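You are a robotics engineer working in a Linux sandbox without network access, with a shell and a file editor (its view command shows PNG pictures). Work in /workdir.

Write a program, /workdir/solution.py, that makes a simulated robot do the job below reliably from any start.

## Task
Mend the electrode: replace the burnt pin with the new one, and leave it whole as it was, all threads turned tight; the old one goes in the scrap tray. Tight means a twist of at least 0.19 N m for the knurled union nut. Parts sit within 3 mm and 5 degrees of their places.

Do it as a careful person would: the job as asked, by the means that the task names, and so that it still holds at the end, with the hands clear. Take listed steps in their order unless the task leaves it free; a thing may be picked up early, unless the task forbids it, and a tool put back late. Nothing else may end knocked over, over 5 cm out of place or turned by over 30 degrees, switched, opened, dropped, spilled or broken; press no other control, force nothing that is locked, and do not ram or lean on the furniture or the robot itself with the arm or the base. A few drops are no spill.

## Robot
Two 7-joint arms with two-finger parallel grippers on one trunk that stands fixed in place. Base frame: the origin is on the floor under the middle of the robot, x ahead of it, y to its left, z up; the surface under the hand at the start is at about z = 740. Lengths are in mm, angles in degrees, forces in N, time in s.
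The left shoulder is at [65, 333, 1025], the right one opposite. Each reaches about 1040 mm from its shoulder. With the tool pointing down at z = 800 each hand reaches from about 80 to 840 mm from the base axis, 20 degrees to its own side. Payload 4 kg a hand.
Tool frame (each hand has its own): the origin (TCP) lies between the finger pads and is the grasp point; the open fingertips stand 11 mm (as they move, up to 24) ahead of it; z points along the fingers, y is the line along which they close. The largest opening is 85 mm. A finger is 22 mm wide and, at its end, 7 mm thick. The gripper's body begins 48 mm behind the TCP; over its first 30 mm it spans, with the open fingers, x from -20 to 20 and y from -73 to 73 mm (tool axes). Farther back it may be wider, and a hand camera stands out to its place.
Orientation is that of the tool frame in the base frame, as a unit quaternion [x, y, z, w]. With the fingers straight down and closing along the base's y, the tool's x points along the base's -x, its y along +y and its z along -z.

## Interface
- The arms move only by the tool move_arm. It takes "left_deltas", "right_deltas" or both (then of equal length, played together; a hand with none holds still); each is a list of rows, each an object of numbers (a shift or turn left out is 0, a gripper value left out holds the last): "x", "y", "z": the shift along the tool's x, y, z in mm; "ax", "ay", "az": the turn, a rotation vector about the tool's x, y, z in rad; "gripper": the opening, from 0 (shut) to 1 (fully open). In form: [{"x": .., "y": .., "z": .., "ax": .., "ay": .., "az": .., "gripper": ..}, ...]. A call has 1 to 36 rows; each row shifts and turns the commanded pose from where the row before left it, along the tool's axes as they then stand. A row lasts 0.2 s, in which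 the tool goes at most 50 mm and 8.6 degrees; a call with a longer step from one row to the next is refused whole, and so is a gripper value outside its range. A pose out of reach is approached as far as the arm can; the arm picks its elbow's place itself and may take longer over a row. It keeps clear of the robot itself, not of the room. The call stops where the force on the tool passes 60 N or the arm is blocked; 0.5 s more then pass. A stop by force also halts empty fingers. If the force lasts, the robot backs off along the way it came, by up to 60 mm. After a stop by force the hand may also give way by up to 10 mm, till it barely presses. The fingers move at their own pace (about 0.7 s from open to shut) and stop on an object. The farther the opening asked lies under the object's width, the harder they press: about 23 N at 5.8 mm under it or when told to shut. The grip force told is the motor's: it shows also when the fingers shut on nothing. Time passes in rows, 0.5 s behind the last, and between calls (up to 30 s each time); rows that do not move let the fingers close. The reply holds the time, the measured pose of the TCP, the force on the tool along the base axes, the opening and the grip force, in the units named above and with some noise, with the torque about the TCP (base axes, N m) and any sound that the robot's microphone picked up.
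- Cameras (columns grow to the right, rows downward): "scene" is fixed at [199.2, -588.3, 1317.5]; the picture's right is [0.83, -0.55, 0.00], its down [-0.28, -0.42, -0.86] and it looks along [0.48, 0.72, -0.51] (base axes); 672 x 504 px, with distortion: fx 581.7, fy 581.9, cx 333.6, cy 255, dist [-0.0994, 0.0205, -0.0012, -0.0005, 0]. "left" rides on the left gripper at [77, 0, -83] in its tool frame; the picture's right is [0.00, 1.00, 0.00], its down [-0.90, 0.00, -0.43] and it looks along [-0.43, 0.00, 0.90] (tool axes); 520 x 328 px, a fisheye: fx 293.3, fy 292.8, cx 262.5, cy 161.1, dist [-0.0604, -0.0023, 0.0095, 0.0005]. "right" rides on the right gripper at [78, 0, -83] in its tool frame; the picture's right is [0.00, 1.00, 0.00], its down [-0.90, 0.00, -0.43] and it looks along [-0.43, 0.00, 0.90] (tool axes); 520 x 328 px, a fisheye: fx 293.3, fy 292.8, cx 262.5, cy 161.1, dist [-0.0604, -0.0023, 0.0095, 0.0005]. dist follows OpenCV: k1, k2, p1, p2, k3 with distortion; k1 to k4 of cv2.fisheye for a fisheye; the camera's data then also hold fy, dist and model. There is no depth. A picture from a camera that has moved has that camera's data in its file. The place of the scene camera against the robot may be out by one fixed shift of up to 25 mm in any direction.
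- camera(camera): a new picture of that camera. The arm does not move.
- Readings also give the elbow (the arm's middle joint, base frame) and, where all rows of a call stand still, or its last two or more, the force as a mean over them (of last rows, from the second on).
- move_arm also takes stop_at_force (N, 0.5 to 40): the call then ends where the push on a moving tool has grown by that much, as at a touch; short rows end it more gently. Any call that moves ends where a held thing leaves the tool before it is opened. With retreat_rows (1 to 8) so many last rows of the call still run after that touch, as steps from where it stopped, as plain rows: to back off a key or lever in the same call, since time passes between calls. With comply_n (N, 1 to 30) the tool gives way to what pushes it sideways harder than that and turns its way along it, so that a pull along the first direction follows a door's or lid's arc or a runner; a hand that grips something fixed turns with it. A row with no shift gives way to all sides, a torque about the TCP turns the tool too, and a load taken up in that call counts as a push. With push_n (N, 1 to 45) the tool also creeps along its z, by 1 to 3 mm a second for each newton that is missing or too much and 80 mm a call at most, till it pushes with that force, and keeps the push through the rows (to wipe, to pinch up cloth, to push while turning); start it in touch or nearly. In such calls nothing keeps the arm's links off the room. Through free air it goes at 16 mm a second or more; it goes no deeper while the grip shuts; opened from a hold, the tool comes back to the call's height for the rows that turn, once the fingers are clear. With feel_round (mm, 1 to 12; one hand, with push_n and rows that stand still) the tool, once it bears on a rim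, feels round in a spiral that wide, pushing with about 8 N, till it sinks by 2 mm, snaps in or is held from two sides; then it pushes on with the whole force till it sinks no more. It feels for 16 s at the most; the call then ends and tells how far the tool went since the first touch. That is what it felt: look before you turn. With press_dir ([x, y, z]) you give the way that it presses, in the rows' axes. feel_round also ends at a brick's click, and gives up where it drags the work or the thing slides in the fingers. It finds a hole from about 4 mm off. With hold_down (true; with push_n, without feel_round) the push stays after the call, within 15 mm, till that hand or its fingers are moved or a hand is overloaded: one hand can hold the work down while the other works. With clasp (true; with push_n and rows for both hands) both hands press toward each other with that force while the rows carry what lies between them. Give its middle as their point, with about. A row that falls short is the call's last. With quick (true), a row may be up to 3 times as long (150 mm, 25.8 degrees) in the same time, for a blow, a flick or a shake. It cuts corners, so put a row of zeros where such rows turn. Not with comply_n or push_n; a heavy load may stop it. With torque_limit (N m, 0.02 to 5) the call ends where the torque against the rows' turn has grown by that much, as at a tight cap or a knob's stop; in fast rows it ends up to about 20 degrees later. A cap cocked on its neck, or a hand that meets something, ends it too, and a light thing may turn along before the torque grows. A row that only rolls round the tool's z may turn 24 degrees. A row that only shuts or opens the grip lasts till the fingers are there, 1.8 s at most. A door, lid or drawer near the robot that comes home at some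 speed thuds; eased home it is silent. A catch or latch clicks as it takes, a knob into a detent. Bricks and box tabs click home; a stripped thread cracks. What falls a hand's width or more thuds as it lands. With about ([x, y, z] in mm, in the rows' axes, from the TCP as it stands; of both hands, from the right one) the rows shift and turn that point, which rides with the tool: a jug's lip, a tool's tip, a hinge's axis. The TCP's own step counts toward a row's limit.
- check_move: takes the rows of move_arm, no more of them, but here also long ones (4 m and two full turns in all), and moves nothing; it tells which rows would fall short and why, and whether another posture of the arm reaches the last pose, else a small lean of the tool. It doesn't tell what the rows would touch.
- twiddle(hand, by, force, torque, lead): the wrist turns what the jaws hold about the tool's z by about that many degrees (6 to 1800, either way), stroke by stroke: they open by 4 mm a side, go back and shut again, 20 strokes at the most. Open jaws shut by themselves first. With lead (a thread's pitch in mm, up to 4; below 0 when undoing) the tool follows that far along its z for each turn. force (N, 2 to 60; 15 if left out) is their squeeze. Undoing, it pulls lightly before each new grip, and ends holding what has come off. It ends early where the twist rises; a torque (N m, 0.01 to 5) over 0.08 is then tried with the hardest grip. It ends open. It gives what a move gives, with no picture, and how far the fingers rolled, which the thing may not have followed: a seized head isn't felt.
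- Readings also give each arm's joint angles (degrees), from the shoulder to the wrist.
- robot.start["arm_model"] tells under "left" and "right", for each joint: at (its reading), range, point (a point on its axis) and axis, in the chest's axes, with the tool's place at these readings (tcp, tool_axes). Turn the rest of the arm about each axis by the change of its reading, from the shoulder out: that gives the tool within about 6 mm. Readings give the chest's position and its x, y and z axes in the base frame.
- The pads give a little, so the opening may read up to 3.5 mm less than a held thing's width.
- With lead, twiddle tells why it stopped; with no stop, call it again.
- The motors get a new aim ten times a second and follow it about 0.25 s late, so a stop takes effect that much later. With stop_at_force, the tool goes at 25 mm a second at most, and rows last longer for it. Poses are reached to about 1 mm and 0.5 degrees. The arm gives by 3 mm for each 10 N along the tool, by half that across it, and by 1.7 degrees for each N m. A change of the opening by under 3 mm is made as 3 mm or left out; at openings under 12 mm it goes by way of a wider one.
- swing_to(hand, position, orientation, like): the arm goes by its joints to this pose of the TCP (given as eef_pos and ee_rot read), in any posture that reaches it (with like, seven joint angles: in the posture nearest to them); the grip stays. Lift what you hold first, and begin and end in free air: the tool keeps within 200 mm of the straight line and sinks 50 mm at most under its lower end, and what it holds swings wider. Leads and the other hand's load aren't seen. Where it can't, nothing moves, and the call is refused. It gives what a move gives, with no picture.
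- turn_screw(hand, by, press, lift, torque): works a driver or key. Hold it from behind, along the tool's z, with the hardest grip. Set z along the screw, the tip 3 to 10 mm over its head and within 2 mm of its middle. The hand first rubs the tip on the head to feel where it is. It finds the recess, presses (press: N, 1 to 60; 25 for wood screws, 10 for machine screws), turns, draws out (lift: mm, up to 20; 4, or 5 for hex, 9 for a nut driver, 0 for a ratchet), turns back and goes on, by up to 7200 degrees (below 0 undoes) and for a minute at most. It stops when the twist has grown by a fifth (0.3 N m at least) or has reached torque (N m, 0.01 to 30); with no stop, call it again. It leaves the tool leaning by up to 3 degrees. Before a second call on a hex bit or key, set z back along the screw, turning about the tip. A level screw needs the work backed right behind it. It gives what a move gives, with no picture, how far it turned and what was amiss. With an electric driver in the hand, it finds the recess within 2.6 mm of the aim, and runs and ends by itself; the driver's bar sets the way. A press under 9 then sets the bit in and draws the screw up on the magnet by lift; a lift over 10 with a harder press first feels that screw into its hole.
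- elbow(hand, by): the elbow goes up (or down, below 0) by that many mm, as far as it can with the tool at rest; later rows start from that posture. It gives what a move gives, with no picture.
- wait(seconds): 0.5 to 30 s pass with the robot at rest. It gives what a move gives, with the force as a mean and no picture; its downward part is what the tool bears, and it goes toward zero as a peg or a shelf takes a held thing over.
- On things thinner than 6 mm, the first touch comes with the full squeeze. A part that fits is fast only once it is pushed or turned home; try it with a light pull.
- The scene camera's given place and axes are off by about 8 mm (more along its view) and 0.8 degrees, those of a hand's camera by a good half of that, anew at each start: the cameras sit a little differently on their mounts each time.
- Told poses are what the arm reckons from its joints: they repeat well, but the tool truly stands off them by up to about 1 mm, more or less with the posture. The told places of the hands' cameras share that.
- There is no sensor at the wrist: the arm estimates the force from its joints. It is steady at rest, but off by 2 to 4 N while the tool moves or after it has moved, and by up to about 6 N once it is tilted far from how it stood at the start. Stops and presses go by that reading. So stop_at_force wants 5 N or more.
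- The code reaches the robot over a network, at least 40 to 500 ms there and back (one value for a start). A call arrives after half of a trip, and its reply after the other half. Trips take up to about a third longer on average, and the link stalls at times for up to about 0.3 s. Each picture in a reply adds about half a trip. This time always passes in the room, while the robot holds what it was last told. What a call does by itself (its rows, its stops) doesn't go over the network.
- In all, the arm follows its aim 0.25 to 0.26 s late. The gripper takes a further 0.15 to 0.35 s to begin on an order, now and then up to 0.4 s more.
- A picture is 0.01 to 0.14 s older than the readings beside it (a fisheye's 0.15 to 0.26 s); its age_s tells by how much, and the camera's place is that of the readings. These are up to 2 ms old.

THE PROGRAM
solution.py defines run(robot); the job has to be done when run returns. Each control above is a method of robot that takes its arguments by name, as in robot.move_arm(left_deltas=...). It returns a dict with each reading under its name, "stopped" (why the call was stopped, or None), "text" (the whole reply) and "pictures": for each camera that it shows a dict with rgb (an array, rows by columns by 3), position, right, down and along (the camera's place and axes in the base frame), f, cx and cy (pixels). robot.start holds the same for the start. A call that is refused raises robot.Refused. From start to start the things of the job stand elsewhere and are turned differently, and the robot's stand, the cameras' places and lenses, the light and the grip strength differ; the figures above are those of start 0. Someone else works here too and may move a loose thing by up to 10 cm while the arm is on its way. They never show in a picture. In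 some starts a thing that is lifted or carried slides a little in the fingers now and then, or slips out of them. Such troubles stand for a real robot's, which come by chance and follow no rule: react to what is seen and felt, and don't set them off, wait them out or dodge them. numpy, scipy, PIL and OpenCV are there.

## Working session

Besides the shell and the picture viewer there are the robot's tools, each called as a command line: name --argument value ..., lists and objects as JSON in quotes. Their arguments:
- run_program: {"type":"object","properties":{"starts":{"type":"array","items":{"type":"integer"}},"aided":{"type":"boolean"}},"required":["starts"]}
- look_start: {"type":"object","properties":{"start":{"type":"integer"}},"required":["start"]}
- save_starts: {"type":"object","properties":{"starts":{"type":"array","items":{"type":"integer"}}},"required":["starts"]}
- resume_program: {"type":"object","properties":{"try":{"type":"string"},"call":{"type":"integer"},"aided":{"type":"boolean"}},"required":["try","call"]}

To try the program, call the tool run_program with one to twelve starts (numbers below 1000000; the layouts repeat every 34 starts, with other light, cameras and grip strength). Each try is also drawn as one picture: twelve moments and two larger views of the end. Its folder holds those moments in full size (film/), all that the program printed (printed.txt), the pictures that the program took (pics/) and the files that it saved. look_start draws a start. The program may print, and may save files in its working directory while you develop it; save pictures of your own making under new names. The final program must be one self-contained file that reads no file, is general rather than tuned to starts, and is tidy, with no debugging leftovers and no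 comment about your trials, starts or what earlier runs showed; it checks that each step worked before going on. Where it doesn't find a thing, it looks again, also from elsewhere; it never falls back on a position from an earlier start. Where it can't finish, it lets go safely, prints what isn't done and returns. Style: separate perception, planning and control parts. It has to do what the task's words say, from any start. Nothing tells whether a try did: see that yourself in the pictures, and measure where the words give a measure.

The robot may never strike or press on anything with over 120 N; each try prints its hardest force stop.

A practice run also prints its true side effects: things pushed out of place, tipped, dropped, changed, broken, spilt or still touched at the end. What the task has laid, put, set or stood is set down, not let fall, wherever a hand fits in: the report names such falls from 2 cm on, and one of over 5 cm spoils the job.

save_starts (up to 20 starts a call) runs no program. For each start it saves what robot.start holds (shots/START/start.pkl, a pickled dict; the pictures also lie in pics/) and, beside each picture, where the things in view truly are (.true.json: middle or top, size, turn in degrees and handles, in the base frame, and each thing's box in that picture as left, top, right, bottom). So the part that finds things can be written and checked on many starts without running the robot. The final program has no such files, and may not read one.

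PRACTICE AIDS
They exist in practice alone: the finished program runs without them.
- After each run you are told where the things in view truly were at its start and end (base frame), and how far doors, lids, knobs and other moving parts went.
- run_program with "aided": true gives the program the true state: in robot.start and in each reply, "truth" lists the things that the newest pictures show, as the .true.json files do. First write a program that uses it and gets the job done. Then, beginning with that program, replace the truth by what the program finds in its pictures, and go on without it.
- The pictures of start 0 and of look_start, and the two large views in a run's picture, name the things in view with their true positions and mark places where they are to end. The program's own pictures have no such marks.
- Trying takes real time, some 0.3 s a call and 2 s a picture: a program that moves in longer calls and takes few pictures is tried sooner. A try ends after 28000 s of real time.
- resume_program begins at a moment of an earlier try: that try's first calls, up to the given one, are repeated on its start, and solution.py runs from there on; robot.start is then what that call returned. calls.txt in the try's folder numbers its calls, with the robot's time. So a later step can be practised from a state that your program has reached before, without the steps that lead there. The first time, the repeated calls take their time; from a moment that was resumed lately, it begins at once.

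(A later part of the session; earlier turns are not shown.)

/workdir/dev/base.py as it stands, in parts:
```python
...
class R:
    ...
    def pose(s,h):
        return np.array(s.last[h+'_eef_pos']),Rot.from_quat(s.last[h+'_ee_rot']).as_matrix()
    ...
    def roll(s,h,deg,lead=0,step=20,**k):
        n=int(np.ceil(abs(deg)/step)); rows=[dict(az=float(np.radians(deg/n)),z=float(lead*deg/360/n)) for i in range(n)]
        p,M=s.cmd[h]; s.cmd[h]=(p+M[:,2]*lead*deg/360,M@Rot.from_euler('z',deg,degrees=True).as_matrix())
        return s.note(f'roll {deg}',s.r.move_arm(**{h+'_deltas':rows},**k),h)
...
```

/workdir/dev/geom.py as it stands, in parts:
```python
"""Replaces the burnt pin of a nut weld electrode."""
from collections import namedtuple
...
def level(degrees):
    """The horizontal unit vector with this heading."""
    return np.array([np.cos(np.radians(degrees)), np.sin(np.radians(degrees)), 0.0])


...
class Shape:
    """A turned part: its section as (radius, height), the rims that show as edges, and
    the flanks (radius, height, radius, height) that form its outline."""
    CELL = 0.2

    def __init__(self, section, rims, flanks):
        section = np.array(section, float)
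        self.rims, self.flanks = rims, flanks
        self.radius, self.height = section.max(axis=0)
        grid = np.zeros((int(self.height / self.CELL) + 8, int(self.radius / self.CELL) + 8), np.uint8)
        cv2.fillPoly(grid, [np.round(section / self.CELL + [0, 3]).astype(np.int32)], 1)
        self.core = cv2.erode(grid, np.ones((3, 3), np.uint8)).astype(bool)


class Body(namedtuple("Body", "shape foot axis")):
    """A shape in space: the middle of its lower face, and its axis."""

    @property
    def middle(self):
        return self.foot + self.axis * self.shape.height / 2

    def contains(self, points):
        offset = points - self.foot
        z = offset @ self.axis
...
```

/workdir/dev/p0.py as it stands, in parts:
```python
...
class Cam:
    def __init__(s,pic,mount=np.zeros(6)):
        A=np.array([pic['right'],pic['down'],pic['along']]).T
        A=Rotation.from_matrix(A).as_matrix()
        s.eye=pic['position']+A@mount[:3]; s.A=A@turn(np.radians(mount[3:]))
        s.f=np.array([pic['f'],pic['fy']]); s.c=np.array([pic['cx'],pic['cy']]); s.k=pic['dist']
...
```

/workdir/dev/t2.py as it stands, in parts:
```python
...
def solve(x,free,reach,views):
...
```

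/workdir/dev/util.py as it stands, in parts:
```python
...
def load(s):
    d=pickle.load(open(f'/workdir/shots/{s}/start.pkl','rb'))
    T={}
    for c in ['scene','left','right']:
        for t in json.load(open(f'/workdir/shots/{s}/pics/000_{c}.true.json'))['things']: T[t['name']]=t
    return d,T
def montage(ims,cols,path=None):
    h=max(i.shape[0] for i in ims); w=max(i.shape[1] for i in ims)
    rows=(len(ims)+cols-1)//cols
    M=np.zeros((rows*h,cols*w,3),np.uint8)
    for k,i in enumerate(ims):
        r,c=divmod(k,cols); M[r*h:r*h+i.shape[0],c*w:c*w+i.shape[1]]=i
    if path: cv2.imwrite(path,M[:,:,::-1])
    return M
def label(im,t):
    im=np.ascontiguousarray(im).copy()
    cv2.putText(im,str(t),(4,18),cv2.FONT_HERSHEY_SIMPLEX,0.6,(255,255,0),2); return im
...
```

```bash
cd /workdir/dev; cat > s1_geometry.py <<'E'
"""Mends a nut weld electrode: the burnt pin comes out and the new one goes in.

The file has five parts: geometry, perception, planning, control and the job itself.
Lengths are in mm and angles in degrees, in the base frame unless said otherwise.
"""
from collections import namedtuple

import cv2
import numpy as np
from scipy.spatial.transform import Rotation


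class Trouble(Exception):
    """A step did not work out; the message says which."""


# =============================================================================
# Geometry: the parts and the hand
# =============================================================================

UP = np.array([0.0, 0.0, 1.0])
BENCH = 740.0


def unit(v):
    v = np.asarray(v, float)
    return v / (np.linalg.norm(v, axis=-1, keepdims=True) + 1e-12)


def rotation(degrees):
    """The matrix of a rotation vector given in degrees."""
    return Rotation.from_rotvec(np.asarray(degrees, float), degrees=True).as_matrix()


def angle_between(a, b):
    return float(np.degrees(np.arccos(np.clip(unit(a) @ unit(b), -1, 1))))


def least_turn(a, b):
    """The smallest rotation that takes direction a to direction b."""
    return rotation(unit(np.cross(a, b)) * angle_between(a, b))


def wrapped(degrees):
    return (degrees + 180.0) % 360.0 - 180.0


def level(degrees):
    """The horizontal unit vector with this heading."""
    return np.array([np.cos(np.radians(degrees)), np.sin(np.radians(degrees)), 0.0])


def heading(v):
    return float(np.degrees(np.arctan2(v[1], v[0])))


def apart(a, b):
    """The distance between two places, seen from above."""
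    return float(np.hypot(a[0] - b[0], a[1] - b[1]))


def at_height(place, z):
    return np.array([place[0], place[1], z], float)


class Pose(namedtuple("Pose", "position frame")):
    """A pose of a tool; the columns of frame are its axes."""

    def moved(self, shift):
        return Pose(self.position + shift, self.frame)

    def raised(self, by):
        return self.moved(by * UP)


def tool_frame(camera_side, lean=0.0):
    """Fingers down, the camera toward the heading camera_side. A lean above 0 lowers the camera."""
    x = level(camera_side)
    y = np.cross(-UP, x)
    return rotation(-lean * y) @ np.column_stack([x, y, -UP])


def fingertip(opening):
    """How far the fingertips stand ahead of the TCP: they swing forward as they shut."""
    return float(np.sqrt(57.0 ** 2 - (opening / 2 - 5.0) ** 2) - 32.2)


class Shape:
    """A turned part: its section as (radius, height), the rims that show as edges, and
    the flanks (radius, height, radius, height) that form its outline."""
    CELL = 0.2

    def __init__(self, section, rims, flanks):
        self.section, self.rims, self.flanks = np.array(section, float), rims, flanks
        self.radius, self.height = self.section.max(axis=0)
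        grid = np.zeros((int(self.height / self.CELL) + 8, int(self.radius / self.CELL) + 8), np.uint8)
        cv2.fillPoly(grid, [np.round(self.section / self.CELL + [0, 3]).astype(np.int32)], 1)
        self.core = cv2.erode(grid, np.ones((3, 3), np.uint8)).astype(bool)


class Body(namedtuple("Body", "shape foot axis")):
    """A shape in space: the middle of its lower face, and its axis."""

    @property
    def middle(self):
        return self.along(self.shape.height / 2)

    @property
    def tilt(self):
        return angle_between(self.axis, UP)

    @property
    def heights(self):
        """Its lowest and its highest z."""
        r, z = self.shape.section.T
        centres, spread = self.foot[2] + z * self.axis[2], r * np.hypot(*self.axis[:2])
        return float((centres - spread).min()), float((centres + spread).max())

    def along(self, height):
        return self.foot + self.axis * height

    def moved(self, shift):
        return self._replace(foot=self.foot + shift)

    def turned(self, degrees, pivot):
        turn = rotation(degrees)
        return Body(self.shape, pivot + turn @ (self.foot - pivot), turn @ self.axis)

    def into(self, pose):
        """This body in the frame of the pose."""
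        return Body(self.shape, (self.foot - pose.position) @ pose.frame, self.axis @ pose.frame)

    def out_of(self, pose):
        """This body, given in the frame of the pose, in the base frame."""
        return Body(self.shape, pose.position + pose.frame @ self.foot, pose.frame @ self.axis)

    def contains(self, points):
        offset = points - self.foot
        z = offset @ self.axis
        r = np.sqrt(np.maximum((offset * offset).sum(-1) - z * z, 0))
        core = self.shape.core
        row = np.clip(np.round(z / Shape.CELL + 3), 0, core.shape[0] - 1).astype(int)
        col = np.clip(np.round(r / Shape.CELL), 0, core.shape[1] - 1).astype(int)
        return core[row, col]

    def surface(self, marks, eye):
        """Points for marks (radius, height, radians round the axis from the side facing eye)."""
        side = unit(np.cross(self.axis, eye - self.foot))
        front = np.cross(side, self.axis)
        r, z, phi = marks.T[:, :, None]
        return self.foot + z * self.axis + r * (np.cos(phi) * front + np.sin(phi) * side)

    def edge_marks(self, eye, spacing):
        """Marks on the rims and on the outline seen from eye, and for each a neighbour along its edge."""
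        marks, steps = [], []
        for r, z in self.shape.rims:
            count = max(4, int(2 * np.pi * r / spacing))
            marks += [(r, z, phi) for phi in np.linspace(-np.pi, np.pi, count, endpoint=False)]
            steps += [(0, 0, 0.01)] * count
        rise = (eye - self.foot) @ self.axis
        reach = np.linalg.norm(np.cross(eye - self.foot, self.axis)) + 1e-6
        for r0, z0, r1, z1 in self.shape.flanks:
            slope = (r1 - r0) / (z1 - z0)
            cosine = (r0 + slope * (rise - z0)) / reach
            if abs(cosine) < 0.95:
                count = max(1, int((z1 - z0) * reach / np.hypot(reach, rise) / spacing))
                for z in z0 + (np.arange(count) + 0.5) * (z1 - z0) / count:
                    marks += [(r0 + slope * (z - z0), z, s * np.arccos(cosine)) for s in (-1, 1)]
                    steps += [(0.1 * slope, 0.1, 0)] * 2
        return np.array(marks), np.array(marks) + steps


HOLDER = Shape([(0, 0), (19.4, 0), (19.4, 48), (12.5, 48), (12.5, 34), (0, 34)],
               [(19.6, 48), (12.5, 48), (19.4, 0)], [(19.4, 1, 19.4, 36)])
HOLDER_SEAT = 42.0
PIN = Shape([(0, 0), (12, 0), (12, 26), (5, 26), (5, 54), (3.8, 60), (1.5, 64), (0, 64)],
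            [(12, 0), (12, 26), (1.5, 64)], [(12, 0, 12, 26), (5, 27, 5, 54), (5, 54, 3.8, 60)])

# seat: height of its foot over the bench in the electrode; width: where it is gripped;
# hold: height of the fingertips over its foot when it is gripped upright.
Part = namedtuple("Part", "name shape colour seat width hold")
OLD_PIN = Part("burnt pin", PIN, "dark", 76.0, 10.0, 29.0)
NEW_PIN = Part("new pin", PIN, "white", 76.0, 10.0, 29.0)
SLEEVE = Part("sleeve", Shape([(5.7, 0), (12, 0), (12, 14), (5.7, 14)],
                              [(12, 0), (5.7, 0), (12, 14), (5.7, 14)], [(12, 0, 12, 14)]),
              "green", 102.0, 24.0, 3.0)
HEAD = Part("copper head",
            Shape([(12.6, 0), (19.3, 0), (19.3, 4.4), (16, 4.4), (15.8, 36), (6.2, 36), (6.2, 27), (12.6, 27)],
                  [(19.3, 0), (12.6, 0), (19.2, 4.4), (15.8, 36), (6.2, 36)], [(16, 5, 16, 35)]),
            "copper", 90.0, 32.0, 10.0)
NUT = Part("union nut", Shape([(20.3, 0), (25.8, 0), (25.8, 18), (17.1, 18), (17.1, 13), (20.3, 13)],
                              [(25.8, 0), (20.3, 0), (25.8, 18), (17.1, 18)], [(26, 2, 26, 16)]),
           "brass", 82.0, 52.0, 3.5)
PITCH = 1.5
THREAD = 6.0
TRAY_SIZE = (160.0, 130.0, 30.0)
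TRAY_FLOOR = 4.0


def seated(part, site):
    """The part in its place in the electrode, whose axis meets the bench at site."""
    return Body(part.shape, site + part.seat * UP, UP)


def electrode(site, stack):
    """The bodies of the holder and of the parts on it."""
    return [Body(HOLDER, site + HOLDER_SEAT * UP, UP)] + [seated(part, site) for part in stack]


E
cat > s2_perception.py <<'E'
# =============================================================================
# Perception
# =============================================================================

NO_MOUNT_ERROR = np.zeros(6)


class Camera:
    """A hand's fisheye camera, corrected by mount: a shift and a turn in its own axes."""

    def __init__(self, data, mount):
        axes = Rotation.from_matrix(np.column_stack([data["right"], data["down"], data["along"]])).as_matrix()
        self.eye = np.asarray(data["position"], float) + axes @ mount[:3]
        self.axes = axes @ rotation(mount[3:])
        self.focus = np.array([data["f"], data["fy"]])
        self.centre = np.array([data["cx"], data["cy"]])
        self.dist = np.append(np.asarray(data["dist"], float)[3::-1], 1.0)

    def project(self, points):
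        local = (points - self.eye) @ self.axes
        off_axis = np.hypot(local[..., 0], local[..., 1]) + 1e-9
        angle = np.arctan2(off_axis, local[..., 2])
        bent = angle * np.polyval(self.dist, np.minimum(angle, 1.3) ** 2)
        return local[..., :2] * (bent / off_axis)[..., None] * self.focus + self.centre

    def on_plane(self, pixels, z):
        """Where the rays of these pixels meet the height z."""
        flat = (np.asarray(pixels, float) - self.centre) / self.focus
        bent = angle = np.linalg.norm(flat, axis=-1, keepdims=True) + 1e-9
        for _ in range(8):
            angle = bent / np.polyval(self.dist, angle ** 2)
        rays = np.concatenate([flat * np.sin(angle) / bent, np.cos(angle)], axis=-1) @ self.axes.T
        return self.eye + rays * (z - self.eye[2]) / np.minimum(rays[..., 2:], -1e-3)

    def pixel_size(self, point):
        """How many mm a pixel spans at this point."""
        return float(np.linalg.norm(point - self.eye) / self.focus[0])


def lookup(image, pixels):
    """The image's values at the nearest pixels."""
    cols = np.clip(np.round(pixels[..., 0]).astype(int), 0, image.shape[1] - 1)
    rows = np.clip(np.round(pixels[..., 1]).astype(int), 0, image.shape[0] - 1)
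    return image[rows, cols]


def blobs(mask):
    """The pixels (column, row) of each connected patch, largest first."""
    count, labels = cv2.connectedComponents(mask.astype(np.uint8))
    patches = [np.argwhere(labels == k)[:, ::-1] for k in range(1, count)]
    return sorted(patches, key=len, reverse=True)


def opened(mask, size):
    kernel = cv2.getStructuringElement(cv2.MORPH_ELLIPSE, (size, size))
    return cv2.morphologyEx(mask.astype(np.uint8), cv2.MORPH_OPEN, kernel).astype(bool)


class Picture:
    """A hand camera's picture, with the pose and the opening of the hand that took it."""

    def __init__(self, data, mount, pose, opening):
        self.data, self.pose, self.opening = data, pose, opening
        self.camera = Camera(data, mount)
        rgb = self._balanced(np.asarray(data["rgb"], np.float32))
        self.tone = cv2.GaussianBlur(np.log(rgb + 25), (0, 0), 0.6)
        self.slopes = [cv2.Sobel(self.tone, -1, 1, 0) / 8, cv2.Sobel(self.tone, -1, 0, 1) / 8]
        self.hue, self.saturation, self.value = cv2.split(
            cv2.cvtColor(cv2.GaussianBlur(rgb, (0, 0), 0.9), cv2.COLOR_RGB2HSV))

    @staticmethod
    def _balanced(rgb):
        """The picture scaled so that the grey bench, which fills most of it, is a neutral 120."""
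        pixels = rgb[::4, ::4].reshape(-1, 3)
        high, low = pixels.max(axis=1), pixels.min(axis=1)
        greyish = (high - low < 0.3 * high) & (high > 0.5 * np.percentile(high, 70))
        return rgb * (120 / np.maximum(np.median(pixels[greyish] if greyish.any() else pixels, axis=0), 10))

    def coloured(self, colour):
        """The mask of a colour; white and dark are judged against the surroundings."""
        if colour in ("white", "dark"):
            around = cv2.medianBlur(np.clip(self.value / 2, 1, 255).astype(np.uint8), 61) * 2.0
            if colour == "white":
                return (self.saturation < 0.25) & (self.value > 1.16 * np.minimum(around, 150))
            return (self.saturation < 0.45) & (self.value < 0.62 * around)
        hue, width, least = {"red": (358, 11, 0.42), "copper": (21, 11, 0.35), "brass": (46, 14, 0.33),
                             "green": (145, 35, 0.25), "blue": (217, 25, 0.4)}[colour]
        return (abs(wrapped(self.hue - hue)) < width) & (self.saturation > least) & (self.value > 25)

    def bare_bench(self):
        """The mask of the largest smooth grey area."""
        smooth = cv2.GaussianBlur(self.tone, (0, 0), 1.1)
        slope = np.sqrt((cv2.Sobel(smooth, -1, 1, 0) ** 2 + cv2.Sobel(smooth, -1, 0, 1) ** 2).mean(axis=2)) / 8
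        plain = opened((slope < 0.022) & (self.saturation < 0.22) & (self.value > 40), 5)
        mask = np.zeros(plain.shape, bool)
        for patch in blobs(plain)[:1]:
            mask[patch[:, 1], patch[:, 0]] = True
        return mask

    def shows(self, points, margin=3):
        """Which points lie in the picture and are not behind the fingers."""
        pixels = self.camera.project(points)
        size = np.array(self.value.shape[::-1])
        inside = ((pixels >= margin) & (pixels < size - margin)).all(axis=-1)
        eye = (self.camera.eye - self.pose.position) @ self.pose.frame
        rays = (points - self.camera.eye) @ self.pose.frame
        half, tip = self.opening / 2, fingertip(self.opening)
        for x in (19.0, 12.0, 6.0, 0.0, -6.0, -12.0):
            share = (x - eye[0]) / np.minimum(rays[..., 0], -1e-6)
            y, back = abs(eye[1] + share * rays[..., 1]) - half, tip - eye[2] - share * rays[..., 2]
            pad = (abs(x) <= 12) & (back > -2) & (y > -1) & (y < 13 + 0.3 * back)
            links = (back > 32) & (y > -1 - (back - 32) * max(half - 6, 0) / 45) & (y < 42)
            inside &= ~((share < 1) & (pad | links))
        return inside

    def edge_strength(self, pixels, normals):
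        """From 0 to 1: how clearly an edge with this normal runs through each pixel."""
        dx, dy = lookup(self.slopes[0], pixels), lookup(self.slopes[1], pixels)
        nx, ny = normals[..., :1], normals[..., 1:]
        across = np.linalg.norm(dx * nx + dy * ny, axis=-1)
        along = np.linalg.norm(dx * ny - dy * nx, axis=-1)
        clear = np.maximum(across - along, 0)
        return clear / (clear + 0.06)

    def best_shift(self, pixels, normals, reach):
        """The shift, of up to reach pixels, that lays these edge points best on the picture's edges."""
        steps = np.arange(-int(reach), int(reach) + 1)
        shifts = np.stack(np.meshgrid(steps, steps), axis=-1).reshape(-1, 2)
        few = slice(None, None, 1 + len(pixels) // 150)
        return shifts[self.edge_strength(pixels[few] + shifts[:, None], normals[few]).mean(axis=1).argmax()]

    def nearest_edges(self, pixels, normals, reach):
        """For each point, how far along its normal the likeliest edge lies, and a weight."""
        steps = np.arange(-reach - 1, reach + 1.01, 0.25)
        lines = pixels[:, None] + steps[:, None] * normals[:, None]
        sideways = (normals[:, ::-1] * [1, -1])[:, None]
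        profile = np.mean([cv2.remap(self.tone, (lines + k * sideways).astype(np.float32), None, cv2.INTER_CUBIC,
                                     borderMode=cv2.BORDER_REPLICATE) for k in (-1, 0, 1)], axis=0)
        slope = np.linalg.norm(profile[:, 4:] - profile[:, :-4], axis=-1)
        before, here, after, steps = slope[:, :-2], slope[:, 1:-1], slope[:, 2:], steps[3:-3]
        merit = np.where((here >= before) & (here > after), here * np.exp(-0.5 * (steps / reach) ** 2), 0)
        best = np.arange(len(pixels)), merit.argmax(axis=1)
        between = 0.125 * (before - after)[best] / np.minimum((before - 2 * here + after)[best], -1e-6)
        return steps[best[1]] + np.clip(between, -0.2, 0.2), np.minimum(merit[best] / 0.12, 1)


# One picture of a model: the bodies that are fitted, and others that may hide them.
Sight = namedtuple("Sight", "picture camera bodies others")
Edges = namedtuple("Edges", "marks pixels normals")


def visible_edges(sight):
    """The edge points of each of the sight's bodies that the picture should show."""
    camera, result = sight.camera, []
    for body in sight.bodies:
        marks, neighbours = body.edge_marks(camera.eye, 3 * camera.pixel_size(body.middle))
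        points = body.surface(marks, camera.eye)
        toward_eye = points[:, None] + unit(camera.eye - points)[:, None] * np.r_[1:30:1.0, 30:130:3.0][:, None]
        seen = sight.picture.shows(points)
        for other in sight.bodies + sight.others:
            seen &= ~other.contains(toward_eye).any(axis=1)
        pixels = camera.project(points[seen])
        tangents = unit(camera.project(body.surface(neighbours[seen], camera.eye)) - pixels)
        result.append(Edges(marks[seen], pixels, tangents[:, ::-1] * [1, -1]))
    return result


def edge_support(sight):
    """From 0 to 1: how well the picture's edges bear the sight's bodies out."""
    edges = visible_edges(sight)
    pixels, normals = np.vstack([e.pixels for e in edges]), np.vstack([e.normals for e in edges])
    near = [sight.picture.edge_strength(pixels + k * normals, normals) for k in (-0.6, 0, 0.6)]
    return float(np.max(near, axis=0).sum() / (len(pixels) + 8))


def fit(model, spread, search=0.0):
    """The parameters that lay model(parameters), a list of sights, on the edges in their pictures.

    They start from zero and are held to it by spread; search is how many mm the start may be off."""
    spread = np.asarray(spread, float)
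    parameters = np.zeros(len(spread))
    for reach in ([None] if search else []) + [3.5, 2.5, 2.0, 1.5]:
        marks, targets, normals, weights = [], [], [], []
        for sight in model(parameters):
            edges = visible_edges(sight)
            pixels, across = np.vstack([e.pixels for e in edges]), np.vstack([e.normals for e in edges])
            marks.append([e.marks for e in edges])
            if not len(pixels):
                continue
            if reach is None:
                far = min(max(search / sight.camera.pixel_size(sight.bodies[-1].middle), 3), 30)
                offsets, weight = across @ sight.picture.best_shift(pixels, across, far), np.ones(len(pixels))
            else:
                offsets, weight = sight.picture.nearest_edges(pixels, across, reach)
            targets.append(pixels + offsets[:, None] * across)
            normals.append(across)
            weights.append(weight)
        if not targets:
            break
        targets, normals, weights = np.vstack(targets), np.vstack(normals), np.concatenate(weights)

        def misfit(p):
            pixels = [sight.camera.project(body.surface(m, sight.camera.eye))
                      for sight, sight_marks in zip(model(p), marks) for body, m in zip(sight.bodies, sight_marks)]
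            return ((np.vstack(pixels) - targets) * normals).sum(axis=1)

        error = misfit(parameters)
        slopes = np.column_stack([(misfit(parameters + 0.01 * e) - error) / 0.01 for e in np.eye(len(spread))])
        step = np.zeros(len(spread))
        for scale in (4.0, 2.0, 1.0, 0.7, 0.7, 0.7):
            weight = weights / (1 + ((error + slopes @ step) / (scale if reach else 3.0)) ** 2) / 4
            step = -np.linalg.solve(slopes.T @ (slopes * weight[:, None]) + np.diag(spread ** -2),
                                    slopes.T @ (weight * error) + parameters / spread ** 2)
        parameters = parameters + step
    return parameters


def silhouette(picture, body):
    """The mask of the pixels that the body covers."""
    mask = np.zeros(picture.value.shape, np.uint8)
    ring = np.linspace(0, 2 * np.pi, 24, endpoint=False)
    section = body.shape.section
    for lower, upper in zip(section, np.roll(section, -1, axis=0)):
        if upper[1] > lower[1]:
            marks = np.array([(r, z, phi) for r, z in (lower, upper) for phi in ring])
            pixels = picture.camera.project(body.surface(marks, picture.camera.eye))
            cv2.fillConvexPoly(mask, cv2.convexHull(np.round(pixels * 8).astype(np.int32)), 1, shift=3)
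    return mask.astype(bool)


def colour_share(picture, body, colour, others=()):
    """How much of the body's visible area has the colour."""
    area = silhouette(picture, body)
    for other in others:
        area &= ~silhouette(picture, other)
    return float((picture.coloured(colour) & area).sum() / (area.sum() + 1))


def find_electrode(pictures, stack):
    """Where the whole electrode's axis meets the bench, roughly, or None."""
    best, best_merit = None, 0.0
    for picture in pictures:
        metal = opened(picture.coloured("brass") | picture.coloured("copper"), 3)
        for patch in blobs(metal):
            place = picture.camera.on_plane(patch.mean(axis=0), BENCH + 90)
            area = len(patch) * picture.camera.pixel_size(place) ** 2
            if not (1200 < area < 7000 and np.hypot(*place[:2]) < 1000):
                continue
            start = at_height(place, BENCH)

            def model(p, start=start, picture=picture):
                return [Sight(picture, picture.camera, electrode(start + [p[0], p[1], 0], stack), [])]

            shift = fit(model, [20, 20], search=18)
            site = start + [shift[0], shift[1], 0]
            nut, head = seated(NUT, site), seated(HEAD, site)
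            colours = colour_share(picture, nut, "brass", [head]), colour_share(picture, head, "copper", [nut])
            merit = edge_support(model(shift)[0]) * np.mean(colours)
            if min(colours) > 0.2 and merit > max(best_merit, 0.2):
                best, best_merit = site, merit
    return best


def calibrate(pictures, site, stack):
    """The camera's mount error and the electrode's site, from close pictures taken from several sides."""
    def model(p):
        return [Sight(picture, Camera(picture.data, p[:6]), electrode(site + p[6:], stack), []) for picture in pictures]

    found = fit(model, [3, 3, 4, 0.4, 0.4, 0.4, 15, 15, 1.0], search=16)
    return found[:6], site + found[6:], min(edge_support(sight) for sight in model(found))


Tray = namedtuple("Tray", "middle heading")


def find_tray(picture):
    """The scrap tray, if the picture shows all of it."""
    camera, (length, width, height) = picture.camera, TRAY_SIZE
    red = cv2.morphologyEx(picture.coloured("red").astype(np.uint8), cv2.MORPH_CLOSE, np.ones((5, 5), np.uint8))
    for patch in blobs(opened(red, 3))[:4]:
        outline = camera.on_plane(cv2.convexHull(patch.astype(np.int32))[:, 0], BENCH + height / 2)
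        middle, sides, turn = cv2.minAreaRect(outline[:, :2].astype(np.float32))
        if -15 < max(sides) - length < 40 and -15 < min(sides) - width < 40:
            return Tray(at_height(middle, BENCH), turn if sides[0] > sides[1] else turn + 90)
    return None


E
cat > t3.py <<'E'
exec(open('s1_geometry.py').read()+open('s2_perception.py').read())
from util import *
import time
ims=[]
for s in range(34):
    d,T=load(s); P=[Picture(d['pictures'][h],NO_MOUNT_ERROR,Pose(np.array(d[h+'_eef_pos']),Rotation.from_quat(d[h+'_ee_rot']).as_matrix()),85) for h in('left','right')]
    t=time.time(); out=[]
    for p in P:
        e=find_electrode([p],[OLD_PIN,HEAD,NUT]); out.append(None if e is None else np.round(e[:2]-T['copper head']['centre'][:2]).tolist())
    tr=find_tray(P[1])
    print(s,out,None if tr is None else (np.round(tr.middle[:2]-T['tray']['top'][:2]).tolist(),round(wrapped(2*(tr.heading-T['tray']['yaw']))/2)),round(time.time()-t,1),d['left_joint angles'][5:],d['right_joint angles'][5:])
    if s in(2,8,12,18,26,33):
        p=P[0]; im=p.data['rgb'].copy(); im[p.bare_bench(),1]=200; im[p.coloured('white')]=(255,0,255); im[p.coloured('brass')]=(255,255,0); im[p.coloured('copper')]=(0,255,255)
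        g=np.stack(np.meshgrid(np.arange(520),np.arange(328)),-1); im[~p.shows(p.camera.on_plane(g,740)),0]=120
        ims.append(label(im,s))
montage(ims,3,'../pics/a.png')
E
python3 t3.py
```

```text
0 [None, None] ([-7.0, -7.0], -1) 0.2 [85.1, -159.7] [92.7, 142.4]
1 [None, None] ([3.0, -7.0], 0) 0.2 [84.0, 151.9] [94.6, 152.3]
2 [[4.0, -2.0], None] ([4.0, 1.0], -1) 0.2 [81.6, 150.2] [88.5, 144.8]
3 [[-0.0, -1.0], None] ([2.0, -4.0], -1) 0.3 [96.1, 152.4] [85.5, 142.5]
4 [[-0.0, -5.0], [-2.0, -4.0]] ([6.0, -4.0], 1) 0.2 [94.2, 145.1] [89.8, 145.9]
5 [[-5.0, -8.0], None] ([11.0, -2.0], 0) 0.3 [83.8, 154.8] [90.7, 142.2]
6 [[4.0, -9.0], None] ([-0.0, 2.0], -1) 0.2 [87.9, 145.6] [89.8, 144.5]
7 [[6.0, -2.0], None] ([13.0, -14.0], -1) 0.3 [94.7, 156.4] [84.3, 143.4]
8 [[1.0, -3.0], None] ([0.0, -3.0], 0) 0.2 [95.9, 125.0] [81.9, 139.6]
9 [[6.0, 5.0], None] ([0.0, -4.0], 0) 0.2 [83.8, 158.1] [94.6, 150.3]
10 [None, None] ([-0.0, -1.0], 0) 0.2 [79.5, 162.8] [91.3, 142.5]
11 [[-2.0, -6.0], None] ([-14.0, -8.0], 0) 0.3 [91.3, 163.1] [82.3, 143.0]
12 [[-3.0, 1.0], None] ([-6.0, -1.0], 0) 0.3 [94.9, 146.2] [90.6, 142.8]
13 [[-1.0, -4.0], [-8.0, -7.0]] ([-2.0, -5.0], 0) 0.3 [89.0, 151.4] [95.5, 141.7]
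14 [[2.0, -5.0], [-8.0, 1.0]] ([-2.0, 0.0], 1) 0.2 [86.1, 148.3] [92.1, 138.6]
15 [None, [7.0, -2.0]] ([9.0, -5.0], 0) 0.2 [81.6, 141.0] [101.1, 139.0]
16 [[-2.0, -6.0], None] ([7.0, -11.0], 0) 0.2 [91.1, 136.1] [93.1, 142.2]
17 [None, None] ([1.0, 4.0], 0) 0.2 [93.7, 158.1] [85.2, 142.6]
18 [[3.0, 1.0], [-9.0, -15.0]] ([-2.0, -7.0], 0) 0.2 [93.6, 153.0] [92.2, 147.8]
19 [[-0.0, -3.0], [1.0, -5.0]] ([6.0, 2.0], -1) 0.2 [81.1, 151.4] [82.2, 152.1]
20 [[4.0, -3.0], [6.0, -9.0]] ([8.0, -5.0], -1) 0.2 [88.0, 149.6] [82.8, 152.2]
21 [[3.0, 3.0], None] ([3.0, 2.0], 0) 0.2 [89.5, 164.4] [87.1, 141.9]
22 [None, None] ([5.0, -10.0], 0) 0.2 [82.0, 142.6] [86.7, 140.5]
23 [[-10.0, 5.0], None] ([8.0, -13.0], 0) 0.2 [91.4, 138.5] [92.3, 134.7]
24 [None, None] ([1.0, 2.0], 0) 0.2 [89.8, 153.6] [84.5, 141.6]
25 [[5.0, -4.0], [-1.0, 8.0]] ([6.0, -1.0], 0) 0.2 [80.8, 158.2] [88.9, 138.7]
26 [[-10.0, 4.0], [-6.0, -3.0]] ([-2.0, 0.0], 0) 0.2 [94.0, 155.1] [87.0, 143.9]
27 [None, [-7.0, 7.0]] ([-2.0, 8.0], 1) 0.2 [83.9, 154.8] [84.4, 142.6]
28 [[-12.0, 7.0], None] ([9.0, -5.0], -1) 0.1 [86.6, 148.6] [87.4, 142.6]
29 [None, None] ([8.0, -2.0], -1) 0.2 [80.8, 159.6] [94.8, 143.1]
30 [[-8.0, -4.0], [6.0, -1.0]] ([12.0, -9.0], 0) 0.2 [94.9, 142.8] [85.0, 142.3]
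31 [[-4.0, -4.0], [3.0, 8.0]] ([3.0, 5.0], 0) 0.3 [89.9, 153.0] [84.1, 142.8]
32 [None, None] ([-5.0, 0.0], 0) 0.2 [85.6, 153.2] [89.1, 142.9]
33 [None, [4.0, 5.0]] ([9.0, -1.0], 0) 0.2 [95.4, 142.8] [91.3, 143.5]
```

View /workdir/pics/a.png

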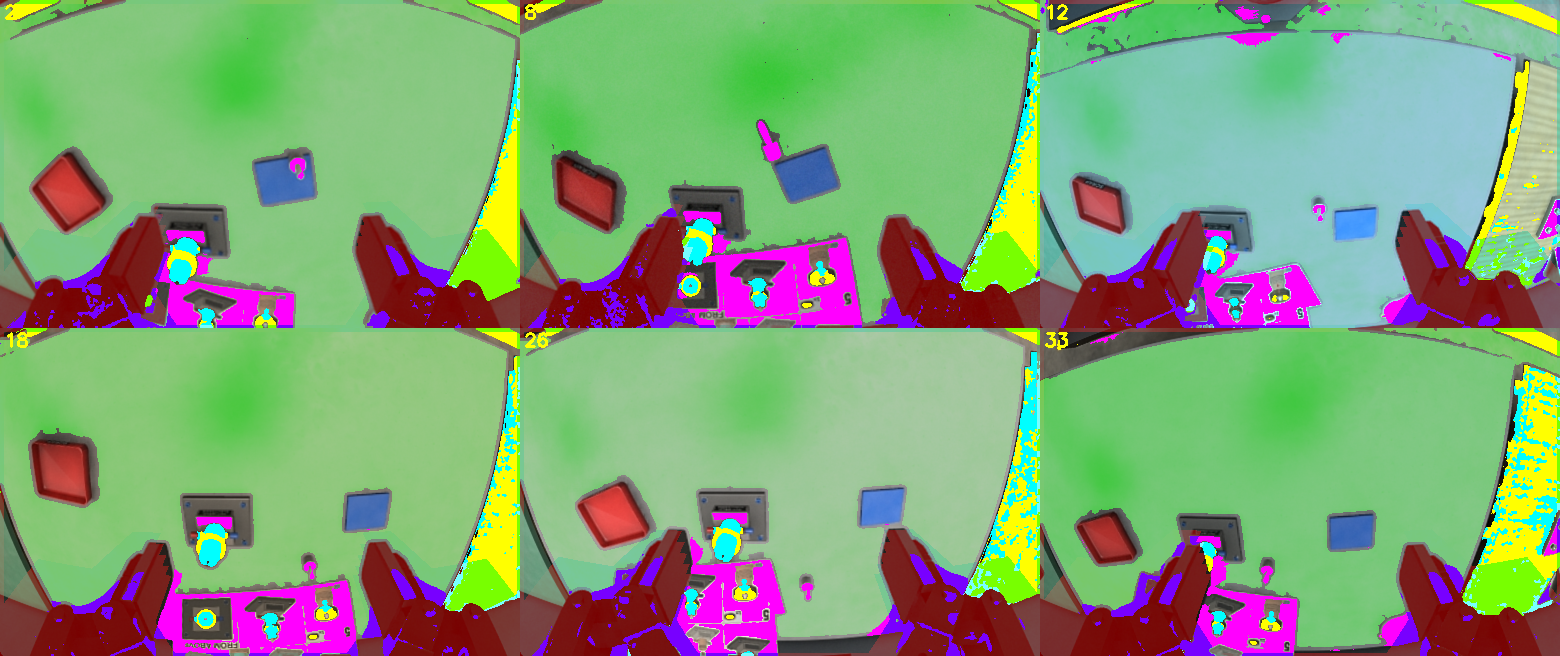

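```bash
cd /workdir/dev; df -h /workdir | tail -1; cat > s3_parts.py <<'E'
def rest_poses(shape, place):
    """The ways in which a shape can rest with its middle over place, on a support at place's height."""
    poses = [Body(shape, place, UP)]
    if shape in (HEAD.shape, NUT.shape):
        poses.append(Body(shape, place + shape.height * UP, -UP))
    for turn in range(0, 180 if shape is SLEEVE.shape else 360, 15):
        body = Body(shape, np.zeros(3), unit(level(turn) - (0.105 if shape is HEAD.shape else 0) * UP))
        poses.append(body.moved(at_height(place - body.middle, place[2] - body.heights[0])))
    return poses


def likeness(picture, part, body, others):
    """From 0 to 1: how much the picture looks like the part being there."""
    share = colour_share(picture, body, part.colour, others) / (0.25 if part.colour == "white" else 0.6)
    return edge_support(Sight(picture, picture.camera, [body], others)) * min(share, 1.0)


def refine_loose(pictures, body, others, search, rise=0.3, tip=0.2):
    """The body fitted to the pictures; its height may change by about rise and its tilt by about tip."""
    def placed(p):
        return body.turned(p[3:], body.middle).moved(p[:3])

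    def model(p):
        return [Sight(picture, picture.camera, [placed(p)], others) for picture in pictures]

    return placed(fit(model, [10, 10, rise, tip, tip, 10], search))


def find_part(picture, part, others, allowed):
    """The likeliest loose body of the part in the picture and its likeness, or (None, 0).

    others are bodies known to be there, and allowed tells where a loose part can be."""
    camera, shape = picture.camera, part.shape
    mask = picture.coloured(part.colour)
    for other in others:
        mask &= ~silhouette(picture, other)
    mask = cv2.morphologyEx(mask.astype(np.uint8), cv2.MORPH_CLOSE, np.ones((3, 3), np.uint8))
    best, best_likeness = None, 0.0
    for patch in blobs(mask)[:40]:
        place = camera.on_plane(patch.mean(axis=0), BENCH + shape.height / 2)
        pixel = camera.pixel_size(place)
        extent = 2 * np.linalg.norm(patch - patch.mean(axis=0), axis=1).max() * pixel
        if not (len(patch) * pixel ** 2 > shape.radius ** 2 and extent < 1.6 * np.hypot(2 * shape.radius, shape.height)
                and allowed(place) and picture.shows(place)):
            continue
        guesses = []
        for body in rest_poses(shape, at_height(place, BENCH)):
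            body = body.moved(camera.on_plane(patch.mean(axis=0), body.middle[2]) - body.middle)
            edges = visible_edges(Sight(picture, camera, [body], others))[0]
            if len(edges.pixels) > 8:
                shift = picture.best_shift(edges.pixels, edges.normals, min(16 / pixel, 24))
                merit = picture.edge_strength(edges.pixels + shift, edges.normals).mean()
                middle = camera.on_plane(camera.project(body.middle) + shift, body.middle[2])
                guesses.append((merit + 0.05 * (body.tilt < 5), body.moved(middle - body.middle)))
        for _, guess in sorted(guesses, key=lambda g: -g[0])[:4]:
            body = refine_loose([picture], guess, others, search=0)
            merit = likeness(picture, part, body, others) * silhouette(picture, body)[patch[:, 1], patch[:, 0]].mean()
            if merit > best_likeness:
                best, best_likeness = body, merit
    return best, best_likeness


def find_on_electrode(picture, part, expected, others):
    """The part's body near the expected one on the electrode, and its likeness."""
    results = []
    for rise in (0, 6, 12):
        def placed(p, rise=rise):
            return expected.turned([p[3], p[4], 0], expected.foot).moved(p[:3] + rise * UP)

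        body = placed(fit(lambda p: [Sight(picture, picture.camera, [placed(p)], others)], [0.6, 0.6, 3, 0.7, 0.7]))
        results.append((body, edge_support(Sight(picture, picture.camera, [body], others)) - 0.002 * rise))
    body = max(results, key=lambda result: result[1])[0]
    return body, likeness(picture, part, body, hidden_by(picture, body, others))


def hidden_by(picture, body, others):
    """Those of others that are nearer to the camera than the body."""
    distance = np.linalg.norm(body.middle - picture.camera.eye)
    return [other for other in others if np.linalg.norm(other.middle - picture.camera.eye) < distance]


def find_in_hand(picture, held):
    """The held body (in the tool frame) as the picture shows it, and its edge support.

    Between the pads it can only slide along them and swivel about their closing line."""
    pivot = np.array([0.0, 0.0, fingertip(picture.opening) - 10])

    def slid(body, p):
        return body.turned([p[3], p[4], 0], pivot).moved(p[:3])

    def sight(body):
        return Sight(picture, picture.camera, [body.out_of(picture.pose)], [])

    unmoved = slid(held, fit(lambda p: [sight(slid(held, p))], [0.25, 0.25, 0.1, 0.1, 0.1]))
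    best = unmoved, edge_support(sight(unmoved))
    guesses = [slid(held, [x, 0, z, 0, swivel]) for x in range(-6, 7, 2) for z in range(-4, 13, 2)
               for swivel in range(-24, 25, 6)]
    marks, neighbours = held.edge_marks((picture.camera.eye - picture.pose.position) @ picture.pose.frame, 1.5)
    seen = [len(m) for m in [marks]]
    return best


E
python3 - <<'E'
s=open('/workdir/dev/s3_parts.py').read()
i=s.index("    guesses = [slid(held")
s=s[:i]+'''    needed = best[1] + 0.04
    for drop, swivel in [(0, 0), (5, 0), (10, 0), (2, -12), (2, 12), (4, -25), (4, 25)]:
        guess = slid(held, [0, 0, drop, 0, swivel])
        body = slid(guess, fit(lambda p: [sight(slid(guess, p))], [2, 0.3, 3, 0.3, 6], search=5))
        support = edge_support(sight(body))
        if support > max(needed, best[1]):
            best = body, support
    return best


class BenchMap:
    """Which cells of the bench were seen to be bare."""
    CELL = 5.0

    def __init__(self):
        x, y = np.meshgrid(np.arange(300, 1200, self.CELL), np.arange(-750, 750, self.CELL), indexing="ij")
        self.points = np.stack([x, y, np.full_like(x, BENCH)], axis=-1)
        self.bare = np.zeros(x.shape, bool)

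    def add(self, picture):
        """Marks what the picture shows to be bare."""
        self.bare |= picture.shows(self.points) & lookup(picture.bare_bench(), picture.camera.project(self.points))

    def renew(self, picture, place, radius, held):
        """Takes the cells round place from a picture in which the held body may hide some."""
        pixels = picture.camera.project(self.points)
        hidden = ~opened(~silhouette(picture, held), 3)
        hidden = cv2.dilate((hidden | (picture.value < 40)).astype(np.uint8), np.ones((25, 25), np.uint8)) > 0
        near = np.linalg.norm(self.points[..., :2] - place[:2], axis=-1) < radius
        fresh = near & picture.shows(self.points, margin=8) & ~lookup(hidden, pixels)
        self.bare[fresh] = lookup(picture.bare_bench(), pixels)[fresh]

    def room(self):
        """For each cell, the distance to the nearest one that is not bare; specks don't count."""
        taken = np.pad(opened(~self.bare, 2), 1, constant_values=True)
        return cv2.distanceTransform((~taken).astype(np.uint8), cv2.DIST_L2, 5)[1:-1, 1:-1] * self.CELL

    def back_edge(self, beyond):
        """For each column of cells, the x past beyond where the leaflet or the wall begins."""
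        taken = opened(~self.bare & (self.points[..., 0] > beyond), 17)
        taken[-1] = True
        return self.points[taken.argmax(axis=0), 0, 0]


'''
open('/workdir/dev/s3_parts.py','w').write(s)
E
cat > s4_planning.py <<'E'
# =============================================================================
# Planning
# =============================================================================

WRIST = 310.0
ARM_SPAN = (290.0, 724.0)
WRIST_ROLL = 160.0
TRAVEL_MARGIN = 10.0
BACKDROP_SLOPE = 2.2
BACKDROP_HEIGHT = 275.0

# What the planner needs to know of an arm; roll_sense is the change of its last joint per degree of yaw.
ArmState = namedtuple("ArmState", "shoulder pose roll roll_sense")
# A way to do a step: go to hover, from where the hand works down to low.
Option = namedtuple("Option", "cost hover low")


class World:
    """What is known of the bench. Obstacles are upright posts: x, y, radius and top."""

    def __init__(self):
        self.map = BenchMap()
        self.site = None
        self.stack = [OLD_PIN, SLEEVE, HEAD, NUT]
        self.loose = {}
        self.tray = None
        self.back_edge = None

    def bodies(self, without=None):
        """The electrode and the loose parts where they were last seen."""
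        on_holder = electrode(self.site, [part for part in self.stack if part is not without])
        return on_holder + [body for part, body in self.loose.items() if part is not without]

    def top(self):
        """The height of the electrode's highest point."""
        return max(body.heights[1] for body in electrode(self.site, self.stack))

    def on_bench(self, place):
        """Whether a place is on the open bench, before the leaflet and the wall."""
        columns = abs(self.map.points[0, :, 1] - place[1]) < 8
        return bool(columns.any() and 300 < place[0] < self.back_edge[columns].max() + 25)

    def in_tray(self, place):
        offset = place - self.tray.middle
        return bool(abs(offset @ level(self.tray.heading)) < TRAY_SIZE[0] / 2
                    and abs(offset @ level(self.tray.heading + 90)) < TRAY_SIZE[1] / 2)

    def posts(self, without=None, stack=True):
        """All obstacles, but for the part named and, if stack is false, the electrode's own parts."""
        if self.site is None:
            return np.array([[0.0, 0.0, 0.0, 0.0]])
        posts = [(*self.site[:2], 44, BENCH + 66), (*self.site[:2], 62, BENCH + 12)]
        for body in self.bodies(without)[0 if stack else 1 + len([p for p in self.stack if p is not without]):]:
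            for height in np.linspace(0.5, body.shape.height - 0.5, 7):
                radius, centre = body.shape.radius_at(height), body.along(height)
                posts.append((*centre[:2], radius, centre[2] + radius * np.hypot(*body.axis[:2]) + 1))
        if self.tray is not None:
            length, width, height = TRAY_SIZE
            rim = [(a * length / 2, b * width / 2) for s in np.linspace(-1, 1, 21) for t in (-1, 1)
                   for a, b in ((s, t), (t, s))]
            posts += [(*(self.tray.middle + a * level(self.tray.heading) + b * level(self.tray.heading + 90))[:2],
                       5, BENCH + height) for a, b in rim]
        for y, front in zip(self.map.points[0, ::3, 1], self.back_edge[::3]):
            posts += [(front + depth, y, 9, BENCH + min(25 + BACKDROP_SLOPE * depth, BACKDROP_HEIGHT))
                      for depth in range(5, 200, 15) if np.hypot(front + depth, y) < 1150]
        return np.array(posts, float)

    def parking_spots(self, arm):
        """Bare places on the bench that the arm reaches straight from above, the best first."""
        points, room = self.map.points[::4, ::4].reshape(-1, 3), self.map.room()[::4, ::4].ravel()
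        for body in self.loose.values():
            room = np.minimum(room, np.linalg.norm(points[:, :2] - body.middle[:2], axis=1) - body.shape.radius)
        if self.tray is not None:
            room = np.minimum(room, np.linalg.norm(points - self.tray.middle, axis=1) - 100)
        from_site = np.linalg.norm(points[:, :2] - self.site[:2], axis=1)
        from_shoulder = np.linalg.norm(points[:, :2] - arm.shoulder[:2], axis=1)
        cost = from_site - 1.5 * np.minimum(room, 95) + 2 * np.maximum(points[:, 0] - self.site[0] + 30, 0)
        usable = (room > 55) & (from_site > 130) & (from_site < 330) & (from_shoulder > 420) & (from_shoulder < 670)
        return points[usable][np.argsort(cost[usable])]


def hand_balls(opening, held=None):
    """Balls (x, y, z, radius in the tool frame) that fill the hand and what it holds."""
    half, tip = opening / 2, fingertip(opening)
    balls = [(0, 0, -100, 45), (0, 0, -150, 48), (0, 0, -210, 48), (0, 0, -270, 48), (0, 0, -320, 52),
             (80, 0, -88, 29), (68, 0, -165, 42), (-48, 0, -108, 24)]
    for side in (-1, 1):
        balls += [(x, side * (half + 3.5), tip - 4, 4) for x in (-7, 0, 7)]
        balls += [(x, side * (half + 6), tip - back, 7) for x in (-5, 5) for back in (15, 27)]
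        balls += [(0, side * (half + 14), tip - 45, 18), (0, side * (half / 2 + 32), -60, 22)]
    if held is not None:
        marks = np.array([(r, z, phi) for r, z in held.shape.rims for phi in np.arange(12) * np.pi / 6])
        balls += [(*point, 1) for point in held.surface(marks, np.array([300.0, 900.0, 0.0]))]
    return np.array(balls, float)


def clearance(poses, balls, posts):
    """The least gap between the balls, at any of the poses, and the posts or the bench."""
    least = np.inf
    for pose in poses:
        centres = pose.position + balls[:, :3] @ pose.frame.T
        near = posts[np.linalg.norm(posts[:, :2] - pose.position[:2], axis=1) < 330]
        sideways = np.linalg.norm(centres[:, None, :2] - near[:, :2], axis=-1) - near[:, 2]
        gaps = np.hypot(np.maximum(sideways, 0), np.maximum(centres[:, 2:] - near[:, 3], 0)) - balls[:, 3:]
        least = min(least, gaps.min(initial=np.inf), (centres[:, 2] - balls[:, 3]).min() - BENCH)
    return float(least)


def wrist_of(pose):
    return pose.position - WRIST * pose.frame[:, 2]


def in_reach(arm, pose):
    """Whether the wrist is within the arm's span, and bent neither too far nor through its straight position."""
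    span = wrist_of(pose) - arm.shoulder
    distance = np.linalg.norm(span)
    if not ARM_SPAN[0] < distance < ARM_SPAN[1]:
        return False
    upper, fore = 421.0, 314.0
    dip = np.degrees(np.arccos((distance ** 2 + fore ** 2 - upper ** 2) / (2 * distance * fore)))
    forearm = rotation(dip * unit(np.cross(UP, span))) @ unit(span)
    return 22 < angle_between(forearm, pose.frame[:, 2]) < 112


def yaw_to(arm, goal):
    """The turn about the vertical to goal that leaves the last joint nearest its middle, and where it leaves it."""
    yaw = heading(goal.frame[:, 1]) - heading(arm.pose.frame[:, 1])
    swing = wrapped(heading(wrist_of(goal) - arm.shoulder) - heading(wrist_of(arm.pose) - arm.shoulder))
    roll = wrapped(arm.roll + arm.roll_sense * (yaw - swing))
    return (roll - arm.roll) * arm.roll_sense + swing, roll


def steps_between(start, goal, yaw=None, step=35.0):
    """Poses, one for each row, on the straight way to goal, turning by yaw about the vertical."""
    if yaw is None:
        yaw = wrapped(heading(goal.frame[:, 1]) - heading(start.frame[:, 1]))
    rest = Rotation.from_matrix(rotation(-yaw * UP) @ goal.frame @ start.frame.T).as_rotvec(degrees=True)
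    shift = goal.position - start.position
    count = int(max(np.linalg.norm(shift) / step, (abs(yaw) + np.linalg.norm(rest)) / 8.0)) + 1
    return [Pose(start.position + s * shift, rotation(s * yaw * UP) @ rotation(s * rest) @ start.frame)
            for s in np.arange(1, count + 1) / count]


def route(arm, goal, balls, posts):
    """Poses that lead to goal clear of the posts, straight or over them, or None."""
    yaw, start = yaw_to(arm, goal)[0], arm.pose
    margin = min(TRAVEL_MARGIN, clearance([start], balls, posts) - 0.5, clearance([goal], balls, posts) - 0.5)
    higher = max(start.position[2], goal.position[2])
    for height in [None] + [higher + rise for rise in range(0, 200, 25)]:
        if height is None:
            legs = [(start, goal, yaw)]
        else:
            above = [pose.raised(height - pose.position[2]) for pose in (start, goal)]
            legs = [(start, above[0], 0.0), (above[0], above[1], yaw), (above[1], goal, 0.0)]
        legs = [leg for leg in legs if leg[2] == yaw or abs(leg[0].position[2] - leg[1].position[2]) > 1]
        fine = [pose for leg in legs for pose in steps_between(*leg, step=12.0)]
        if all(in_reach(arm, pose) for pose in fine[2::2]) and clearance(fine, balls, posts) >= margin:
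            return [pose for leg in legs for pose in steps_between(*leg)]
    return None


def workable(arm, options, balls, posts, work_posts):
    """Those options that the arm reaches with room to spare, the best first."""
    rated = []
    for option in options:
        roll = abs(yaw_to(arm, option.hover)[1])
        if roll < WRIST_ROLL and in_reach(arm, option.hover) and in_reach(arm, option.low):
            way_down = steps_between(option.hover, option.low, step=20.0)
            hand = balls[:len(hand_balls(0))]
            if clearance([option.hover], balls, posts) > 4 and clearance(way_down, hand, work_posts) > 1:
                room = clearance(way_down, hand, work_posts - [0, 0, 0, 0], ) if False else side_room(way_down, hand, work_posts)
                rated.append((option.cost + (roll / 90) ** 2 + max(20 - room, 0) / 5, len(rated), option))
    return [option for _, _, option in sorted(rated)]


E
python3 - <<'E'
s=open('/workdir/dev/s4_planning.py').read()
i=s.index("def workable(")
s=s[:i]+'''def workable(arm, options, balls, posts, work_posts):
    """Those options that the arm reaches with room to spare, the best first.

    Below the hover pose only the bare hand counts, and only against work_posts."""
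    rated, hand = [], balls[:len(hand_balls(0))]
    for option in options:
        roll = abs(yaw_to(arm, option.hover)[1])
        if roll < WRIST_ROLL and in_reach(arm, option.hover) and in_reach(arm, option.low):
            room = clearance(steps_between(option.hover, option.low, step=20.0), hand, work_posts)
            if min(room, clearance([option.hover], balls, posts) - 3) > 1 and headroom(option.low, hand) > 1:
                rated.append((option.cost + (roll / 90) ** 2 + max(20 - room, 0) / 5, len(rated), option))
    return [option for _, _, option in sorted(rated)]


def camera_sides(arm, place):
    """Headings for the camera's side of the hand, all round."""
    return heading(place - arm.shoulder) + np.arange(0, 360, 20)


def look_options(arm, place, distance, leans=(0, -15, -30)):
    """Poses that have place this far ahead of the TCP."""
    options = []
    for lean in leans:
        for side in camera_sides(arm, place):
            frame = tool_frame(side, lean)
            pose = Pose(place - distance * frame[:, 2], frame)
            options.append(Option(leans.index(lean) * 2.0, pose, pose))
    return options


def grip_width(part, body):
    """How wide the part is where it is gripped: upside down, its widest rim is uppermost."""
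    return 2 * part.shape.radius if body.tilt > 135 else part.width


def open_width(part, body):
    """How far the fingers open to go round the part."""
    return min(max(grip_width(part, body), 2 * part.shape.radius - 8) + 18, 85)


def grip_pose(part, body, frame, lean_after=0.0):
    """The pose, with this frame, whose pads hold the body and keep off its support.

    lean_after is how far the tool will lean when the body is set down upright."""
    corner = FINGER_WIDTH / 2 * abs(frame[2, 0])
    if body.tilt < 45:
        tips = body.along(part.hold + corner)
    elif body.tilt > 135:
        tips = body.along(min(12.0, part.shape.height - 3.5 - corner))
        tips = tips + 0 * UP
    else:
        height = part.hold + FINGER_WIDTH / 2 * np.sin(np.radians(lean_after))
        tips = body.along(height if lean_after else max(part.hold + 12, part.shape.height / 2) if part.shape.height > 20
                          else part.shape.height / 2)
        tips = at_height(tips, max(tips[2] - 9, body.heights[0] + 2.5 + corner))
    return Pose(tips - fingertip(grip_width(part, body)) * frame[:, 2], frame)


def grip_option(part, body, frame, cost, above, lean_after=0.0):
    """Gripping the body from a hover pose with the fingertips over the height above."""
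    low = grip_pose(part, body, frame, lean_after)
    tips = low.position[2] + fingertip(0) * frame[2, 2] - FINGER_WIDTH / 2 * abs(frame[2, 0])
    return Option(cost, low.raised(max(above + 14 - tips, 50)), low)


def upright_grips(arm, part, body, lean, above):
    return [grip_option(part, body, tool_frame(side, lean), 0.0, above) for side in camera_sides(arm, body.foot)]


def set_down_options(arm, held, foot, axis, above):
    """Bringing the held body's foot to foot, from a hover pose with the whole body over the height above.

    With an axis the body points that way, without one it stands upright at any heading."""
    options = []
    for side in camera_sides(arm, foot):
        for frame in frames_holding(held, UP if axis is None else axis, side):
            low = Pose(foot - frame @ held.foot, frame)
            options.append(Option(0.0, low.raised(max(above + 14 - held.out_of(low).heights[0], 25)), low))
    return options


'''
s=s.replace('''        least = min(least, gaps.min(initial=np.inf), (centres[:, 2] - balls[:, 3]).min() - BENCH)
    return float(least)
''','''        least = min(least, gaps.min(initial=np.inf))
    return float(least)


def headroom(pose, balls):
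    """The least gap between the balls and the bench."""
    return float((pose.position[2] + balls[:, :3] @ pose.frame[2] - balls[:, 3]).min() - BENCH)
''').replace("and the posts or the bench.","and the posts.")
open('/workdir/dev/s4_planning.py','w').write(s)
E
```

```text
/dev/vda        252G  1.6G   80G   2% /
```

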